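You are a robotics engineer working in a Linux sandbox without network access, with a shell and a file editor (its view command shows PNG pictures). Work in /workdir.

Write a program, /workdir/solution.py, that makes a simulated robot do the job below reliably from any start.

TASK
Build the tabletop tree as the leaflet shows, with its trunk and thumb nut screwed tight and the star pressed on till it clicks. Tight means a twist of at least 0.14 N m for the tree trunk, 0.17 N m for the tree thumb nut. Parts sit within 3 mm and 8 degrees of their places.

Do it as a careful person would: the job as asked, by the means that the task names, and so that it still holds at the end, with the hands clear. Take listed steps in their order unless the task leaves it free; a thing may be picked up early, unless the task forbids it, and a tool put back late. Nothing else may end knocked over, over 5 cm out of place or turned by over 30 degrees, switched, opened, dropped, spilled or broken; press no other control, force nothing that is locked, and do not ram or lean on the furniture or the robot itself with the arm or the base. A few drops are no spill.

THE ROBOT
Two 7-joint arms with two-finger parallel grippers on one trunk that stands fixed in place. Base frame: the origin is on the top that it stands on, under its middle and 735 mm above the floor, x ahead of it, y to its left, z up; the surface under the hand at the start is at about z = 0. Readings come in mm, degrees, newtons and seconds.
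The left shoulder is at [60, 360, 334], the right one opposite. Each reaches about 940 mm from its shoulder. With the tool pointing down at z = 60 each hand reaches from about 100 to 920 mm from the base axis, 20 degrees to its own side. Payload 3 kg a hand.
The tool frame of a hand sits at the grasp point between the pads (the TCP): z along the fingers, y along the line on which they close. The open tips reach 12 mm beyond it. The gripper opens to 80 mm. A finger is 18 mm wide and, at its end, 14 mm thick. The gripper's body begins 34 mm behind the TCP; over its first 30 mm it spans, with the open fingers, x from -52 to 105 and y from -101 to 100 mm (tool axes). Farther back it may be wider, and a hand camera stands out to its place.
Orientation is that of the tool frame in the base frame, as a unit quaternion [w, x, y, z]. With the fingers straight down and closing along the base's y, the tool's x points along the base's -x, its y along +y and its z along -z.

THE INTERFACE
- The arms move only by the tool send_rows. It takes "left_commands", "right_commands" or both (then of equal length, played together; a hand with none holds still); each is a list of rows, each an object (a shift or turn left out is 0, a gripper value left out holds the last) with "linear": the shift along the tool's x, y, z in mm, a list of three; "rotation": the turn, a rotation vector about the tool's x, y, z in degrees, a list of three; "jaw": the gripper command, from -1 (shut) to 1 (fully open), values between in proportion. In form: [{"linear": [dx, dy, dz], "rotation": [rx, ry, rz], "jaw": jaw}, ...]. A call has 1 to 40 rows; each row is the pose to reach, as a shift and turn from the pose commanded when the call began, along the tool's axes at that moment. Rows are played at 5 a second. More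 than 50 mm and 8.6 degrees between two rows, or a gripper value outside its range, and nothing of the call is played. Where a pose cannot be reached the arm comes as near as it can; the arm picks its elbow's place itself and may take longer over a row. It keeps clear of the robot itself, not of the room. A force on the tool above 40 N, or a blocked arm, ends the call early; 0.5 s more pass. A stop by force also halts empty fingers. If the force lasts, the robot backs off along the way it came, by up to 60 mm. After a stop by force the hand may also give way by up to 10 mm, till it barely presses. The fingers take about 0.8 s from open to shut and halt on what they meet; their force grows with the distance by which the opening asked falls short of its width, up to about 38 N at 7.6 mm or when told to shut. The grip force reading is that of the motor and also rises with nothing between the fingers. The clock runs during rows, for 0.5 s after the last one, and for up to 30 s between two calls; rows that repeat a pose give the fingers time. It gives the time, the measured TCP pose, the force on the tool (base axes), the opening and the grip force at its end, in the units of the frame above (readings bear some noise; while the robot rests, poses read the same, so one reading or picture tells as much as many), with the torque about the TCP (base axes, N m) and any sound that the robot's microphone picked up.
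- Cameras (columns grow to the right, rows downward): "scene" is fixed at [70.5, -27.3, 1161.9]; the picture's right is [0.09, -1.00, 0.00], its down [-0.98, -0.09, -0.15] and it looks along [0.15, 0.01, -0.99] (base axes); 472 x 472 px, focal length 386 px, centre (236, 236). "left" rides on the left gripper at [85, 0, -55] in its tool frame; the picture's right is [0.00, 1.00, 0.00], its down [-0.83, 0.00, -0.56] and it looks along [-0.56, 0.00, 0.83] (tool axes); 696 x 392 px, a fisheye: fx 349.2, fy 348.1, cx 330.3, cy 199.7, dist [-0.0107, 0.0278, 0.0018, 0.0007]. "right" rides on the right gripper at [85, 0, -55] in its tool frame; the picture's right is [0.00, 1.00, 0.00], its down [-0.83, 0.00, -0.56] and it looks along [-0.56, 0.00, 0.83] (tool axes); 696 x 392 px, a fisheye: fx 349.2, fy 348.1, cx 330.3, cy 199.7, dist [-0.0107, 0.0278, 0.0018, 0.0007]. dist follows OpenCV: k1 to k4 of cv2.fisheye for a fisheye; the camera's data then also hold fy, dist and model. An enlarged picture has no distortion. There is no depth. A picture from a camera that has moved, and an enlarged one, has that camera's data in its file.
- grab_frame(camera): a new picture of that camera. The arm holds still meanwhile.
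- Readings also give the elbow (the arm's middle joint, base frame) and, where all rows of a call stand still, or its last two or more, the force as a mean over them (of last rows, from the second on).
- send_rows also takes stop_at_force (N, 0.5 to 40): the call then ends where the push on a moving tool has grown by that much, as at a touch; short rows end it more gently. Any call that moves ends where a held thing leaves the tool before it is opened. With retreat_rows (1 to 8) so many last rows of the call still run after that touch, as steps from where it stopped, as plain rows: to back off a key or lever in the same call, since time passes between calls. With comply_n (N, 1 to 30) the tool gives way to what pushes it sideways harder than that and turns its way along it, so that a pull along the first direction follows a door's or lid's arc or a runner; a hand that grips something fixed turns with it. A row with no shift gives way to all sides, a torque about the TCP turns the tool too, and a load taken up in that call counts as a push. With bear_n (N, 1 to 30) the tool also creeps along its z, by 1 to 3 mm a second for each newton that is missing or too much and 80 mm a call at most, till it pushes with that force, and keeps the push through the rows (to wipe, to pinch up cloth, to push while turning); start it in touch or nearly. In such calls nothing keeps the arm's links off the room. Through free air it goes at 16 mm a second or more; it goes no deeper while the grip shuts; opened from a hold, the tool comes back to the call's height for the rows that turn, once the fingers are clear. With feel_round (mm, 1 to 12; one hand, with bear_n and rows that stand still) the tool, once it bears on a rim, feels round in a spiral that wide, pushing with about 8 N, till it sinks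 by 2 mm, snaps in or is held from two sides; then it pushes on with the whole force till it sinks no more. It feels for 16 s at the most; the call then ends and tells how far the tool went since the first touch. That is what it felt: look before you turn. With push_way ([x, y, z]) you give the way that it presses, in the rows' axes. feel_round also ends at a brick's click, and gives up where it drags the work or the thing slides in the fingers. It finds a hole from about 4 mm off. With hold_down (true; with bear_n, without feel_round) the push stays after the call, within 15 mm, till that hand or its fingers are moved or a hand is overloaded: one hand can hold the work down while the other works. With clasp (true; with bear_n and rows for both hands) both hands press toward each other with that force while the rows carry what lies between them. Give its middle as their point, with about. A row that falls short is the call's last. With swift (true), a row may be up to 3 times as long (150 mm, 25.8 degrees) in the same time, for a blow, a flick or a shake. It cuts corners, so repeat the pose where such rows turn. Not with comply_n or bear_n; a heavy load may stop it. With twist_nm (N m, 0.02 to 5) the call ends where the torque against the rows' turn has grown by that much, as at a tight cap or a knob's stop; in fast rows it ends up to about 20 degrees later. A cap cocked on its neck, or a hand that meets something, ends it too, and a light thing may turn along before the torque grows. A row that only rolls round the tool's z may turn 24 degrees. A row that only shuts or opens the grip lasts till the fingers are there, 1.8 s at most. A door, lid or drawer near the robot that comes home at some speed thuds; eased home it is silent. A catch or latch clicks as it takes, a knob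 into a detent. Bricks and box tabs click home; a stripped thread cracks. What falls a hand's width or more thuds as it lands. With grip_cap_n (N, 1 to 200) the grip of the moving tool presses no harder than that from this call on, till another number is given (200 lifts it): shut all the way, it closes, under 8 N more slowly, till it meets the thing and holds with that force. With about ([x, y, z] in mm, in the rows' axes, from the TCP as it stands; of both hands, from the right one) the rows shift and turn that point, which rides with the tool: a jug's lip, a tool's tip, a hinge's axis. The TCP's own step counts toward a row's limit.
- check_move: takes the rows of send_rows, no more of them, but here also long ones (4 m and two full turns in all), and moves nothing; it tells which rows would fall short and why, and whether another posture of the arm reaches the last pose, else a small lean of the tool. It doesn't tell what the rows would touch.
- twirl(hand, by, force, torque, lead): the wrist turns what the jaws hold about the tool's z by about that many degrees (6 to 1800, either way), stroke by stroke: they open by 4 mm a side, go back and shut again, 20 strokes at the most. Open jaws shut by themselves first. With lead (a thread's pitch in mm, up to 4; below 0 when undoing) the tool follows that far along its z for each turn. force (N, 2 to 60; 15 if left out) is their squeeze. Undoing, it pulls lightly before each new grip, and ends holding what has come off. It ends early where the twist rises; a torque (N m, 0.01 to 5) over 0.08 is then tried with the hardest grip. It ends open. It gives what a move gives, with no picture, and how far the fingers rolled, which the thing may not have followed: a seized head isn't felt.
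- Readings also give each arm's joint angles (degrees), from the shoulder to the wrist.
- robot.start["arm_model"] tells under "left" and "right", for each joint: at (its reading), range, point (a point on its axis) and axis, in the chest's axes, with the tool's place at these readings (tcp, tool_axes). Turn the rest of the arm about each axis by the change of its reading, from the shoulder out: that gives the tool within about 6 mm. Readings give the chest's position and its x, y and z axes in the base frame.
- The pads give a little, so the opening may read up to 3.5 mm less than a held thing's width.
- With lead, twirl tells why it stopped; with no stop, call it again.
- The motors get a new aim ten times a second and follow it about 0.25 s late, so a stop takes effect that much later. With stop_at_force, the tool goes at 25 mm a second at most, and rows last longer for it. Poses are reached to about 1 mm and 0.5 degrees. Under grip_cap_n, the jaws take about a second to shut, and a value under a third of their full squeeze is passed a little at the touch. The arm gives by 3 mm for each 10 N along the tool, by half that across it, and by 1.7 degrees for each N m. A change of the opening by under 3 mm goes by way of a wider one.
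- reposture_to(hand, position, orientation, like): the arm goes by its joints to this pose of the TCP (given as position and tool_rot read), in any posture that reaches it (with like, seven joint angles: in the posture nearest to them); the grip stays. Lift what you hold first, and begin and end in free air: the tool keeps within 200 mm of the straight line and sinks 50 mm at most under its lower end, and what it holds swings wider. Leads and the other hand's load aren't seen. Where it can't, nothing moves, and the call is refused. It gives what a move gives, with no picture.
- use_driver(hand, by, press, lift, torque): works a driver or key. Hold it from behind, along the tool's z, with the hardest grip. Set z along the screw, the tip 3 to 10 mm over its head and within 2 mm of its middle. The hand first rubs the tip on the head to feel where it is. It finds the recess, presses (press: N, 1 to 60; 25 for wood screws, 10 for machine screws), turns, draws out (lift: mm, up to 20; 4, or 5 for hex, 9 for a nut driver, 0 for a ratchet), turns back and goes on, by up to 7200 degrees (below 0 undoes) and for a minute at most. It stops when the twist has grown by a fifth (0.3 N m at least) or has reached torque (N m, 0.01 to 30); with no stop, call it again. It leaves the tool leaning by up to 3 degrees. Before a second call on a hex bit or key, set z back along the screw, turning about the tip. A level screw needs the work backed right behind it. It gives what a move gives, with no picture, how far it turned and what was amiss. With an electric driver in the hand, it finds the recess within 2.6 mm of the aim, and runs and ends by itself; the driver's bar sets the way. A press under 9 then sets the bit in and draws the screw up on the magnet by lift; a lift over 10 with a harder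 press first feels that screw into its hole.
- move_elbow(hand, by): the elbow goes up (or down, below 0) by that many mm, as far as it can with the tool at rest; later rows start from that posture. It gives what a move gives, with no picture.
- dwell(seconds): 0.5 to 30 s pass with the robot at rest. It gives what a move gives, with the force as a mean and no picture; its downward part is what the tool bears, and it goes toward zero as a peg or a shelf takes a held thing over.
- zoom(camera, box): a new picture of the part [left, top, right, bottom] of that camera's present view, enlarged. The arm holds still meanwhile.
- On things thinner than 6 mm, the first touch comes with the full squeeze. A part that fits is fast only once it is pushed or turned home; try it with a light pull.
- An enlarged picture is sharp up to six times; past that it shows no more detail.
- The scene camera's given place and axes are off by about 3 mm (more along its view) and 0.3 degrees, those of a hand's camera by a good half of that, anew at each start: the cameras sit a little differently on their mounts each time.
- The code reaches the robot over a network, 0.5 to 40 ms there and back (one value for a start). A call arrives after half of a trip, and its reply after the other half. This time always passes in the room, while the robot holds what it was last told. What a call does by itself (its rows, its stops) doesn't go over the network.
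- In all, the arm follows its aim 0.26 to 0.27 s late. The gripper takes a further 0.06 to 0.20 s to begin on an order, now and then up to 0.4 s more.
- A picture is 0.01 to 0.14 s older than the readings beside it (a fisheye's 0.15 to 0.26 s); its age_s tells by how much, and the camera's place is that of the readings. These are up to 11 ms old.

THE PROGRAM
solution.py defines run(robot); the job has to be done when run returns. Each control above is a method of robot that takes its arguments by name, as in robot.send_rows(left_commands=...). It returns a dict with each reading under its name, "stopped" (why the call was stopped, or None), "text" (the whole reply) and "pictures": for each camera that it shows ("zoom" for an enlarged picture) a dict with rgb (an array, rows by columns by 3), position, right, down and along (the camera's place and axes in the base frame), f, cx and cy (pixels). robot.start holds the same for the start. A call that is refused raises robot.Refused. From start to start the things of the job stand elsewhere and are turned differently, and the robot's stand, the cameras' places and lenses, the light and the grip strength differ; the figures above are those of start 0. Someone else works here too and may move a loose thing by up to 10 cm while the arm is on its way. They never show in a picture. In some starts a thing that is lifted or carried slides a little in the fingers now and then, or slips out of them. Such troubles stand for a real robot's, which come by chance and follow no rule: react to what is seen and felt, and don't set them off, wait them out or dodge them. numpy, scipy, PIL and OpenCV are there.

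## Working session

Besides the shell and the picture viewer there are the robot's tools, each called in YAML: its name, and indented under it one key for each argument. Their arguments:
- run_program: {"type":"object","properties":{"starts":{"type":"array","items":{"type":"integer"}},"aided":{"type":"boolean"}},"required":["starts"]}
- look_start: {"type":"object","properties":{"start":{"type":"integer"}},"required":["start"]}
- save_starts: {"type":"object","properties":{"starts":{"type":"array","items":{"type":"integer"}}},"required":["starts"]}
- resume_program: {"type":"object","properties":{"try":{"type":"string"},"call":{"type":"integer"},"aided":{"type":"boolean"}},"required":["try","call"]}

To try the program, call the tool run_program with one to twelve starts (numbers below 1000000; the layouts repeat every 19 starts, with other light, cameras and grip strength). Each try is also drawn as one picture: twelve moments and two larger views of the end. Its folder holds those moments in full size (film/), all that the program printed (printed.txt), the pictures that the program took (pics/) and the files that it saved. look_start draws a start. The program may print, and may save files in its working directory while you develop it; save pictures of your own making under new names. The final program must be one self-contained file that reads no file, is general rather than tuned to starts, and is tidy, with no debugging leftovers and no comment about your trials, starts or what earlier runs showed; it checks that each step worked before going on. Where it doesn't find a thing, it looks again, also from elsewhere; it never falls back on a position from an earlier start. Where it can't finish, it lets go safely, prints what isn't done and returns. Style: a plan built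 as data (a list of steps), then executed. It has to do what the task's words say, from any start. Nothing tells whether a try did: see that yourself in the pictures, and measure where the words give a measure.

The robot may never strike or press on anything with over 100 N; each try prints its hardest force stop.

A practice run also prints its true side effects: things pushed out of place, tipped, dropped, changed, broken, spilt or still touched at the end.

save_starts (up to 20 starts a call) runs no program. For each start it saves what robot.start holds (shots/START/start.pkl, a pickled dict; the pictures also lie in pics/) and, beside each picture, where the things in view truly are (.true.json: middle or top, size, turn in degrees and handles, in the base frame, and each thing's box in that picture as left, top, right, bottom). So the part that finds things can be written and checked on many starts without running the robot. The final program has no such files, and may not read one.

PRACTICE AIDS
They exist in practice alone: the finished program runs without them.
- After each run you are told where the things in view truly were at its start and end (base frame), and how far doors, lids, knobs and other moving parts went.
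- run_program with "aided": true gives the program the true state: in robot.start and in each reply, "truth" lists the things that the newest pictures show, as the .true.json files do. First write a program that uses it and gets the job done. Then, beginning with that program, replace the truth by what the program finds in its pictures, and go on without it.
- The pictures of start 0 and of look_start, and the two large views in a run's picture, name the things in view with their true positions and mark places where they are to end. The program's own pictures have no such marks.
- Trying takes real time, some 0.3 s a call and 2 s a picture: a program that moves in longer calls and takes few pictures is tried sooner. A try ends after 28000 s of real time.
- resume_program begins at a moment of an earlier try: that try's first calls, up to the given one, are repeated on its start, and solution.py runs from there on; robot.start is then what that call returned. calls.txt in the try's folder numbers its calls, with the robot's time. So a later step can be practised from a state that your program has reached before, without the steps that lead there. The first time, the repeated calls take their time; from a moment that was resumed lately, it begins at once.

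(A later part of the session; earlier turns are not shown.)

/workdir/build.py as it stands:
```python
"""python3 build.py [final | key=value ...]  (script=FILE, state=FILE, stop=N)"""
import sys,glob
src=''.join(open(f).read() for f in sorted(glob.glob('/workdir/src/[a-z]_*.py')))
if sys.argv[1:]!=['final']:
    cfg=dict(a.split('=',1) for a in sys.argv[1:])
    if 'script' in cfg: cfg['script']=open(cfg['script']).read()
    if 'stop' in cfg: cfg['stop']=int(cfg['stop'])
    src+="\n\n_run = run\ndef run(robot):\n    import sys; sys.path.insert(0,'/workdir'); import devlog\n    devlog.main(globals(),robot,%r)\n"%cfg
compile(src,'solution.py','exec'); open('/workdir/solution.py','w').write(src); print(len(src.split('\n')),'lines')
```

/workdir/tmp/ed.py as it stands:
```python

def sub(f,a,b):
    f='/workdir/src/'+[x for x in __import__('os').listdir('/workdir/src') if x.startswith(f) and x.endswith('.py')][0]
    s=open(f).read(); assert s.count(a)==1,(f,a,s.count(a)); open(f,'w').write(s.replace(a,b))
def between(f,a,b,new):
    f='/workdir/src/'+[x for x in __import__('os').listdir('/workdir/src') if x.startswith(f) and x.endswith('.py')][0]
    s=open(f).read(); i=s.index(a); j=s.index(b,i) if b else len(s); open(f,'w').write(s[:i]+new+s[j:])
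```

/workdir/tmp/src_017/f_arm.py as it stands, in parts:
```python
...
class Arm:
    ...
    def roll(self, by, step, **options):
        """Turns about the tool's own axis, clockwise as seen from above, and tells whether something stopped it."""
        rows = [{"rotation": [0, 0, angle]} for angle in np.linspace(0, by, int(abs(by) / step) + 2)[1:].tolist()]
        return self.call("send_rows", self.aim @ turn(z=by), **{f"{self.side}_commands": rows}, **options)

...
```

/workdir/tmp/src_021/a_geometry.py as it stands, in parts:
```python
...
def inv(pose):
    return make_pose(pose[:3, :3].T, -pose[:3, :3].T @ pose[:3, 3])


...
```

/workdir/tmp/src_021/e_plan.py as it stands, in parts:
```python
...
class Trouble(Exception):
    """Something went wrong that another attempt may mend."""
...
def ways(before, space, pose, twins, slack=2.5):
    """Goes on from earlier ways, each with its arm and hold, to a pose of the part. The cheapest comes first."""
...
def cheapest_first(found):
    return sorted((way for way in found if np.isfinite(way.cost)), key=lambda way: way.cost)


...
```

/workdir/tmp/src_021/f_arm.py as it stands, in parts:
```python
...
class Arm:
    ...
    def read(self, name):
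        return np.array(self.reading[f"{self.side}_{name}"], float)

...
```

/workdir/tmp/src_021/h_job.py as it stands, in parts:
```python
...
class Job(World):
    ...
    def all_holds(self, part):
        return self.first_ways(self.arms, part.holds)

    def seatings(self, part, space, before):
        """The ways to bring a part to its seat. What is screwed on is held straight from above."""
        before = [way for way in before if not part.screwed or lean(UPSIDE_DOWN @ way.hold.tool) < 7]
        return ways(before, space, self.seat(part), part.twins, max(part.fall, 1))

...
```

```bash
cd /workdir; cat > tmp/e27.py <<'E'
exec(open('/workdir/tmp/ed.py').read())
between('h','        found = [way for take in ways(self.all_holds(part), space, part.pose','        way.hold = arm.hold','''        takes = cheapest_first(take for way in self.seatings(part, space, self.all_holds(part))[:30]
                               for take in ways([way], space, part.pose, [inv(seat) @ way.pose]))
        if not takes:
            raise Trouble("no way to take hold of it on the rod")
        arm, way = self.take(part, takes[0]), takes[0].before
''')
E
python3 tmp/e27.py; python3 build.py
```

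```text
1935 lines
```

run_program:
  starts: [19,55,56,59,83,100,126,149]
  aided: true

```text
start 19: the program ran to its end; ended at 156 s after 78 calls; force stops 0; side effects: none; picture: runs/020_start19/film.png
truly, at the start (base frame, mm): tree collar middle [557.0, 133.0, 19.0], turned -65.0 degrees; longest dark bough middle [372.0, 149.0, 22.0], turned 86.0 degrees; longest pale bough middle [428.0, -481.0, 22.0], turned -122.0 degrees; wooden bead middle [128.0, 81.0, 7.0], turned -86.0 degrees; long dark bough middle [290.0, 105.0, 22.0], turned -90.0 degrees; long pale bough middle [290.0, -425.0, 22.0], turned -90.0 degrees; wooden bead middle [228.0, 166.0, 16.0], turned -114.0 degrees; short dark bough middle [248.0, -77.0, 22.0], turned 85.0 degrees; short pale bough middle [396.0, -320.0, 22.0], turned -54.0 degrees; wooden bead middle [189.0, -135.0, 16.0], turned 143.0 degrees; shortest dark bough middle [434.0, 9.0, 22.0], turned -179.0 degrees; shortest pale bough middle [216.0, -429.0, 22.0], turned 77.0 degrees; tree trunk middle [490.0, -290.0, 108.0], turned -90.0 degrees; tree thumb nut middle [188.0, 79.0, 14.0], turned 27.0 degrees; tree star middle [220.0, -340.0, 45.0], turned -90.0 degrees; thin jute mesh roll middle [588.0, 420.0, 31.0], turned 0.0 degrees
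truly, at the end (base frame, mm): tree collar middle [557.0, 133.0, 19.0], turned -65.0 degrees; longest dark bough middle [372.0, 149.0, 22.0], turned 86.0 degrees; longest pale bough middle [428.0, -481.0, 22.0], turned -122.0 degrees; wooden bead middle [128.0, 81.0, 7.0], turned -86.0 degrees; long dark bough middle [290.0, 105.0, 22.0], turned -90.0 degrees; long pale bough middle [290.0, -425.0, 22.0], turned -90.0 degrees; wooden bead middle [228.0, 166.0, 16.0], turned -114.0 degrees; short dark bough middle [248.0, -77.0, 22.0], turned 85.0 degrees; short pale bough middle [396.0, -320.0, 22.0], turned -54.0 degrees; wooden bead middle [189.0, -135.0, 16.0], turned 143.0 degrees; shortest dark bough middle [434.0, 9.0, 22.0], turned -179.0 degrees; tree trunk middle [370.0, -160.0, 135.0], turned -84.0 degrees; tree thumb nut middle [188.0, 79.0, 14.0], turned 27.0 degrees; tree star middle [220.0, -340.0, 45.0], turned -90.0 degrees; round log base middle [370.0, -160.0, 27.0], turned -90.0 degrees; tree project board middle [447.0, -160.0, 14.0], turned -90.0 degrees
trunk: the right hand fell short
trunk: the right hand fell short
trunk: the right hand fell short
Not done: trunk, collar, longest dark bough, longest pale bough, bead, long dark bough, long pale bough, bead, short dark bough, short pale bough, bead, shortest dark bough, shortest pale bough, thumb nut, star

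start 55: the program ran to its end; ended at 1385 s after 702 calls; force stops 3, the hardest at 46 N; side effects: none; picture: runs/020_start55/film.png
truly, at the start (base frame, mm): tree collar middle [490.0, 20.0, 19.0], turned -90.0 degrees; longest dark bough middle [322.0, 254.0, 22.0], turned -1.0 degrees; longest pale bough middle [410.0, -375.0, 22.0], turned -90.0 degrees; wooden bead middle [162.0, -100.0, 16.0], turned 124.0 degrees; long dark bough middle [566.0, 173.0, 22.0], turned -18.0 degrees; long pale bough middle [345.0, -341.0, 22.0], turned 102.0 degrees; wooden bead middle [413.0, 73.0, 16.0], turned -34.0 degrees; short dark bough middle [318.0, 164.0, 22.0], turned 112.0 degrees; short pale bough middle [230.0, -419.0, 22.0], turned 59.0 degrees; wooden bead middle [210.0, 65.0, 16.0], turned -2.0 degrees; shortest dark bough middle [139.0, 63.0, 10.0], turned -78.0 degrees; shortest pale bough middle [491.0, -393.0, 22.0], turned 77.0 degrees; tree trunk middle [490.0, -240.0, 108.0], turned -90.0 degrees; tree thumb nut middle [295.0, -266.0, 14.0], turned -95.0 degrees; tree star middle [220.0, -290.0, 45.0], turned -90.0 degrees; thin jute mesh roll middle [588.0, 470.0, 31.0], turned 0.0 degrees
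truly, at the end (base frame, mm): tree collar middle [369.0, -110.0, 45.0], turned -42.0 degrees; longest dark bough middle [371.0, -109.0, 76.0], turned 93.0 degrees; longest pale bough middle [371.0, -109.0, 76.0], turned 2.0 degrees; long dark bough middle [370.0, -109.0, 116.0], turned 93.0 degrees; long pale bough middle [370.0, -109.0, 116.0], turned -177.0 degrees; wooden bead middle [370.0, -109.0, 136.0], turned -36.0 degrees; short dark bough middle [370.0, -109.0, 156.0], turned 131.0 degrees; short pale bough middle [370.0, -109.0, 156.0], turned 42.0 degrees; shortest dark bough middle [371.0, -109.0, 196.0], turned 140.0 degrees; shortest pale bough middle [371.0, -109.0, 196.0], turned -130.0 degrees; tree trunk middle [370.0, -109.0, 134.0], turned -56.0 degrees; tree thumb nut middle [370.0, -109.0, 216.0], turned -28.0 degrees; tree star middle [220.0, -290.0, 45.0], turned -90.0 degrees
thumb nut: the left hand fell short
thumb nut: the left arm was stopped: stopped (left hand): the force on the tool passed its limit at 46 N (the readings are from after the stop); the commanded pose is now the measured one
thumb nut: the left arm was stopped: stopped (left hand): the force on the tool passed its limit at 40 N (the readings are from after the stop); the commanded pose is now the measured one
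Not done: thumb nut, star

start 56: the program ran to its end; ended at 161 s after 81 calls; force stops 0; side effects: none; picture: runs/020_start56/film.png
truly, at the start (base frame, mm): tree collar middle [438.0, -16.0, 19.0], turned 12.0 degrees; longest dark bough middle [350.0, 105.0, 22.0], turned -90.0 degrees; longest pale bough middle [410.0, -425.0, 22.0], turned -90.0 degrees; wooden bead middle [122.0, 17.0, 7.0], turned 133.0 degrees; long dark bough middle [224.0, 133.0, 22.0], turned 155.0 degrees; long pale bough middle [533.0, -439.0, 22.0], turned 178.0 degrees; wooden bead middle [97.0, -114.0, 7.0], turned 109.0 degrees; short dark bough middle [479.0, 190.0, 22.0], turned 97.0 degrees; short pale bough middle [319.0, -456.0, 22.0], turned -179.0 degrees; wooden bead middle [304.0, -301.0, 16.0], turned 173.0 degrees; shortest dark bough middle [178.0, -132.0, 22.0], turned 171.0 degrees; shortest pale bough middle [521.0, -484.0, 22.0], turned 5.0 degrees; tree trunk middle [490.0, -290.0, 108.0], turned -90.0 degrees; tree thumb nut middle [247.0, 36.0, 14.0], turned 115.0 degrees; tree star middle [220.0, -340.0, 45.0], turned -90.0 degrees; leaflet middle [634.0, -160.0, 142.0], turned -90.0 degrees
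truly, at the end (base frame, mm): tree collar middle [438.0, -16.0, 19.0], turned 12.0 degrees; longest dark bough middle [350.0, 105.0, 22.0], turned -90.0 degrees; longest pale bough middle [410.0, -425.0, 22.0], turned -90.0 degrees; wooden bead middle [122.0, 17.0, 7.0], turned 133.0 degrees; long dark bough middle [224.0, 133.0, 22.0], turned 155.0 degrees; long pale bough middle [533.0, -439.0, 22.0], turned 178.0 degrees; wooden bead middle [97.0, -114.0, 7.0], turned 109.0 degrees; short dark bough middle [479.0, 190.0, 22.0], turned 97.0 degrees; short pale bough middle [319.0, -456.0, 22.0], turned -179.0 degrees; wooden bead middle [304.0, -301.0, 16.0], turned 173.0 degrees; shortest dark bough middle [178.0, -132.0, 22.0], turned 171.0 degrees; shortest pale bough middle [521.0, -484.0, 22.0], turned 5.0 degrees; tree trunk middle [370.0, -160.0, 135.0], turned -82.0 degrees; tree thumb nut middle [247.0, 36.0, 14.0], turned 115.0 degrees; tree star middle [220.0, -340.0, 45.0], turned -90.0 degrees; round log base middle [370.0, -160.0, 27.0], turned -90.0 degrees
trunk: the right hand fell short
trunk: the right hand fell short
trunk: the right hand fell short
Not done: trunk, collar, longest dark bough, longest pale bough, bead, long dark bough, long pale bough, bead, short dark bough, short pale bough, bead, shortest dark bough, shortest pale bough, thumb nut, star

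start 59: the program ran to its end; ended at 1524 s after 695 calls; force stops 0; side effects: none; picture: runs/020_start59/film.png
truly, at the start (base frame, mm): tree collar middle [540.0, 170.0, 19.0], turned -90.0 degrees; longest dark bough middle [400.0, 305.0, 22.0], turned -90.0 degrees; longest pale bough middle [473.0, -290.0, 22.0], turned -81.0 degrees; wooden bead middle [237.0, -33.0, 16.0], turned 39.0 degrees; long dark bough middle [610.0, 335.0, 22.0], turned -142.0 degrees; long pale bough middle [293.0, -261.0, 22.0], turned -167.0 degrees; wooden bead middle [130.0, 106.0, 7.0], turned -79.0 degrees; short dark bough middle [482.0, 404.0, 22.0], turned 100.0 degrees; short pale bough middle [400.0, -225.0, 22.0], turned -90.0 degrees; wooden bead middle [240.0, 147.0, 16.0], turned -95.0 degrees; shortest dark bough middle [292.0, 392.0, 22.0], turned 20.0 degrees; shortest pale bough middle [584.0, -296.0, 22.0], turned 8.0 degrees; tree trunk middle [540.0, -90.0, 108.0], turned -90.0 degrees; tree thumb nut middle [285.0, 195.0, 14.0], turned 150.0 degrees; tree star middle [270.0, -140.0, 45.0], turned -90.0 degrees; leaflet middle [684.0, 40.0, 142.0], turned -90.0 degrees
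truly, at the end (base frame, mm): tree collar middle [546.0, 175.0, 19.0], turned -91.0 degrees; longest dark bough middle [401.0, 305.0, 22.0], turned -90.0 degrees; longest pale bough middle [474.0, -290.0, 22.0], turned -81.0 degrees; wooden bead middle [238.0, -33.0, 16.0], turned 39.0 degrees; long dark bough middle [611.0, 335.0, 22.0], turned -142.0 degrees; long pale bough middle [294.0, -261.0, 22.0], turned -167.0 degrees; wooden bead middle [130.0, 106.0, 7.0], turned -79.0 degrees; short dark bough middle [483.0, 404.0, 22.0], turned 100.0 degrees; short pale bough middle [401.0, -225.0, 22.0], turned -90.0 degrees; wooden bead middle [241.0, 147.0, 16.0], turned -95.0 degrees; shortest dark bough middle [293.0, 392.0, 22.0], turned 20.0 degrees; shortest pale bough middle [585.0, -296.0, 22.0], turned 8.0 degrees; tree trunk middle [421.0, 42.0, 134.0], turned -66.0 degrees; tree thumb nut middle [286.0, 195.0, 14.0], turned 150.0 degrees; tree star middle [271.0, -140.0, 45.0], turned -90.0 degrees
trunk: it does not get tight
trunk: it does not get tight
trunk: it does not get tight
Not done: trunk, collar, longest dark bough, longest pale bough, bead, long dark bough, long pale bough, bead, short dark bough, short pale bough, bead, shortest dark bough, shortest pale bough, thumb nut, star

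start 83: the program ran to its end; ended at 1264 s after 691 calls; force stops 0; side effects: none; picture: runs/020_start83/film.png
truly, at the start (base frame, mm): tree collar middle [381.0, 28.0, 19.0], turned 173.0 degrees; longest dark bough middle [577.0, 172.0, 22.0], turned 161.0 degrees; longest pale bough middle [584.0, -443.0, 22.0], turned 92.0 degrees; wooden bead middle [307.0, -77.0, 16.0], turned 40.0 degrees; long dark bough middle [406.0, 242.0, 22.0], turned 51.0 degrees; long pale bough middle [273.0, -400.0, 22.0], turned 176.0 degrees; wooden bead middle [233.0, 133.0, 16.0], turned -123.0 degrees; short dark bough middle [241.0, 71.0, 22.0], turned 179.0 degrees; short pale bough middle [400.0, -375.0, 22.0], turned -90.0 degrees; wooden bead middle [283.0, -174.0, 16.0], turned 120.0 degrees; shortest dark bough middle [391.0, 124.0, 22.0], turned -58.0 degrees; shortest pale bough middle [516.0, -437.0, 22.0], turned 26.0 degrees; tree trunk middle [540.0, -240.0, 108.0], turned -90.0 degrees; tree thumb nut middle [235.0, -338.0, 14.0], turned -98.0 degrees; tree star middle [270.0, -290.0, 45.0], turned -90.0 degrees; leaflet middle [684.0, -110.0, 142.0], turned -90.0 degrees
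truly, at the end (base frame, mm): tree collar middle [382.0, 28.0, 19.0], turned 173.0 degrees; longest dark bough middle [578.0, 172.0, 22.0], turned 161.0 degrees; longest pale bough middle [584.0, -443.0, 22.0], turned 92.0 degrees; wooden bead middle [308.0, -77.0, 16.0], turned 40.0 degrees; long dark bough middle [407.0, 242.0, 22.0], turned 51.0 degrees; long pale bough middle [273.0, -400.0, 22.0], turned 176.0 degrees; wooden bead middle [234.0, 133.0, 16.0], turned -123.0 degrees; short dark bough middle [242.0, 71.0, 22.0], turned 179.0 degrees; short pale bough middle [400.0, -375.0, 22.0], turned -90.0 degrees; wooden bead middle [284.0, -174.0, 16.0], turned 120.0 degrees; shortest dark bough middle [392.0, 124.0, 22.0], turned -58.0 degrees; shortest pale bough middle [516.0, -437.0, 22.0], turned 26.0 degrees; tree trunk middle [422.0, -104.0, 134.0], turned -81.0 degrees; tree thumb nut middle [235.0, -338.0, 14.0], turned -98.0 degrees; tree star middle [271.0, -290.0, 45.0], turned -90.0 degrees
trunk: it does not get tight
trunk: it does not get tight
trunk: it does not get tight
Not done: trunk, collar, longest dark bough, longest pale bough, bead, long dark bough, long pale bough, bead, short dark bough, short pale bough, bead, shortest dark bough, shortest pale bough, thumb nut, star

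start 100: the program ran to its end; ended at 1825 s after 1028 calls; force stops 0; side effects: none; picture: runs/020_start100/film.png
truly, at the start (base frame, mm): tree collar middle [402.0, 162.0, 19.0], turned 4.0 degrees; longest dark bough middle [213.0, 362.0, 22.0], turned 121.0 degrees; longest pale bough middle [489.0, -210.0, 22.0], turned -180.0 degrees; wooden bead middle [246.0, 111.0, 16.0], turned 41.0 degrees; long dark bough middle [328.0, 401.0, 22.0], turned 81.0 degrees; long pale bough middle [304.0, -134.0, 22.0], turned 102.0 degrees; wooden bead middle [404.0, 296.0, 16.0], turned 35.0 degrees; short dark bough middle [468.0, 351.0, 22.0], turned 165.0 degrees; short pale bough middle [134.0, -23.0, 19.0], turned -133.0 degrees; wooden bead middle [181.0, 150.0, 16.0], turned 149.0 degrees; shortest dark bough middle [303.0, 176.0, 22.0], turned 4.0 degrees; shortest pale bough middle [483.0, -262.0, 22.0], turned -25.0 degrees; tree trunk middle [490.0, -90.0, 108.0], turned -90.0 degrees; tree thumb nut middle [481.0, 103.0, 14.0], turned 56.0 degrees; tree star middle [220.0, -140.0, 45.0], turned -90.0 degrees; leaflet middle [634.0, 40.0, 142.0], turned -90.0 degrees
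truly, at the end (base frame, mm): tree collar middle [365.0, 47.0, 45.0], turned -155.0 degrees; longest dark bough middle [367.0, 47.0, 76.0], turned 89.0 degrees; longest pale bough middle [367.0, 47.0, 76.0], turned -1.0 degrees; wooden bead middle [366.0, 47.0, 96.0], turned -33.0 degrees; long dark bough middle [366.0, 47.0, 116.0], turned 89.0 degrees; long pale bough middle [366.0, 47.0, 116.0], turned 179.0 degrees; wooden bead middle [366.0, 47.0, 136.0], turned 2.0 degrees; short dark bough middle [366.0, 46.0, 156.0], turned 93.0 degrees; short pale bough middle [366.0, 46.0, 156.0], turned -176.0 degrees; wooden bead middle [366.0, 46.0, 176.0], turned 65.0 degrees; shortest dark bough middle [366.0, 46.0, 196.0], turned 92.0 degrees; shortest pale bough middle [366.0, 46.0, 196.0], turned -179.0 degrees; tree trunk middle [366.0, 47.0, 134.0], turned -101.0 degrees; tree thumb nut middle [366.0, 47.0, 214.0], turned -53.0 degrees; tree star middle [221.0, -140.0, 45.0], turned -90.0 degrees
bead: no room for the hand
thumb nut: the fingers shut to 0.1 mm, not on 24 mm
thumb nut: twirl was refused: the controller broke the call off; the robot may have moved
thumb nut: it does not get tight
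Not done: thumb nut, star

start 126: the program ran to its end; ended at 1192 s after 692 calls; force stops 0; side effects: none; picture: runs/020_start126/film.png
truly, at the start (base frame, mm): tree collar middle [223.0, 186.0, 19.0], turned 44.0 degrees; longest dark bough middle [465.0, 370.0, 22.0], turned -115.0 degrees; longest pale bough middle [460.0, -225.0, 22.0], turned -90.0 degrees; wooden bead middle [458.0, 195.0, 16.0], turned 153.0 degrees; long dark bough middle [235.0, 59.0, 22.0], turned -174.0 degrees; long pale bough middle [340.0, -225.0, 22.0], turned -90.0 degrees; wooden bead middle [570.0, 299.0, 16.0], turned 152.0 degrees; short dark bough middle [311.0, 369.0, 22.0], turned 63.0 degrees; short pale bough middle [193.0, -55.0, 19.0], turned 59.0 degrees; wooden bead middle [290.0, -73.0, 16.0], turned 128.0 degrees; shortest dark bough middle [354.0, 242.0, 22.0], turned 109.0 degrees; shortest pale bough middle [279.0, -252.0, 22.0], turned -25.0 degrees; tree trunk middle [540.0, -90.0, 108.0], turned -90.0 degrees; tree thumb nut middle [398.0, -111.0, 14.0], turned -9.0 degrees; tree star middle [270.0, -140.0, 45.0], turned -90.0 degrees; leaflet middle [684.0, 40.0, 142.0], turned -90.0 degrees
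truly, at the end (base frame, mm): tree collar middle [223.0, 186.0, 19.0], turned 44.0 degrees; longest dark bough middle [465.0, 370.0, 22.0], turned -114.0 degrees; longest pale bough middle [460.0, -225.0, 22.0], turned -90.0 degrees; wooden bead middle [458.0, 195.0, 16.0], turned 153.0 degrees; long dark bough middle [235.0, 59.0, 22.0], turned -174.0 degrees; long pale bough middle [340.0, -225.0, 22.0], turned -90.0 degrees; wooden bead middle [570.0, 299.0, 16.0], turned 152.0 degrees; short dark bough middle [311.0, 369.0, 22.0], turned 63.0 degrees; short pale bough middle [191.0, -55.0, 19.0], turned 61.0 degrees; wooden bead middle [290.0, -73.0, 16.0], turned 128.0 degrees; shortest dark bough middle [354.0, 242.0, 22.0], turned 109.0 degrees; shortest pale bough middle [279.0, -252.0, 22.0], turned -25.0 degrees; tree trunk middle [420.0, 41.0, 134.0], turned -48.0 degrees; tree thumb nut middle [398.0, -111.0, 14.0], turned -9.0 degrees; tree star middle [270.0, -140.0, 45.0], turned -90.0 degrees
trunk: it does not get tight
trunk: it does not get tight
trunk: it does not get tight
Not done: trunk, collar, longest dark bough, longest pale bough, bead, long dark bough, long pale bough, bead, short dark bough, short pale bough, bead, shortest dark bough, shortest pale bough, thumb nut, star

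start 149: the program ran to its end; ended at 1232 s after 710 calls; force stops 0; side effects: none; picture: runs/020_start149/film.png
truly, at the start (base frame, mm): tree collar middle [490.0, 69.0, 19.0], turned -46.0 degrees; longest dark bough middle [409.0, 135.0, 22.0], turned -100.0 degrees; longest pale bough middle [419.0, -470.0, 22.0], turned 93.0 degrees; wooden bead middle [295.0, 167.0, 16.0], turned -12.0 degrees; long dark bough middle [357.0, 59.0, 22.0], turned -97.0 degrees; long pale bough middle [394.0, -310.0, 22.0], turned 28.0 degrees; wooden bead middle [214.0, -199.0, 16.0], turned -87.0 degrees; short dark bough middle [592.0, 185.0, 22.0], turned 23.0 degrees; short pale bough middle [312.0, -469.0, 22.0], turned -90.0 degrees; wooden bead middle [261.0, 102.0, 16.0], turned -124.0 degrees; shortest dark bough middle [486.0, 159.0, 22.0], turned 57.0 degrees; shortest pale bough middle [500.0, -397.0, 22.0], turned -99.0 degrees; tree trunk middle [540.0, -240.0, 108.0], turned -90.0 degrees; tree thumb nut middle [155.0, -215.0, 5.0], turned -63.0 degrees; tree star middle [270.0, -290.0, 45.0], turned -90.0 degrees; leaflet middle [684.0, -110.0, 142.0], turned -90.0 degrees
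truly, at the end (base frame, mm): tree collar middle [490.0, 69.0, 19.0], turned -46.0 degrees; longest dark bough middle [409.0, 135.0, 22.0], turned -100.0 degrees; longest pale bough middle [419.0, -470.0, 22.0], turned 93.0 degrees; wooden bead middle [295.0, 167.0, 16.0], turned -12.0 degrees; long dark bough middle [357.0, 59.0, 22.0], turned -97.0 degrees; long pale bough middle [394.0, -310.0, 22.0], turned 28.0 degrees; wooden bead middle [214.0, -199.0, 16.0], turned -87.0 degrees; short dark bough middle [592.0, 185.0, 22.0], turned 23.0 degrees; short pale bough middle [312.0, -469.0, 22.0], turned -90.0 degrees; wooden bead middle [261.0, 102.0, 16.0], turned -124.0 degrees; shortest dark bough middle [486.0, 159.0, 22.0], turned 57.0 degrees; shortest pale bough middle [500.0, -397.0, 22.0], turned -99.0 degrees; tree trunk middle [420.0, -104.0, 134.0], turned -52.0 degrees; tree thumb nut middle [155.0, -215.0, 5.0], turned -63.0 degrees; tree star middle [270.0, -290.0, 45.0], turned -90.0 degrees
trunk: it does not get tight
trunk: it does not get tight
trunk: it does not get tight
Not done: trunk, collar, longest dark bough, longest pale bough, bead, long dark bough, long pale bough, bead, short dark bough, short pale bough, bead, shortest dark bough, shortest pale bough, thumb nut, star
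```

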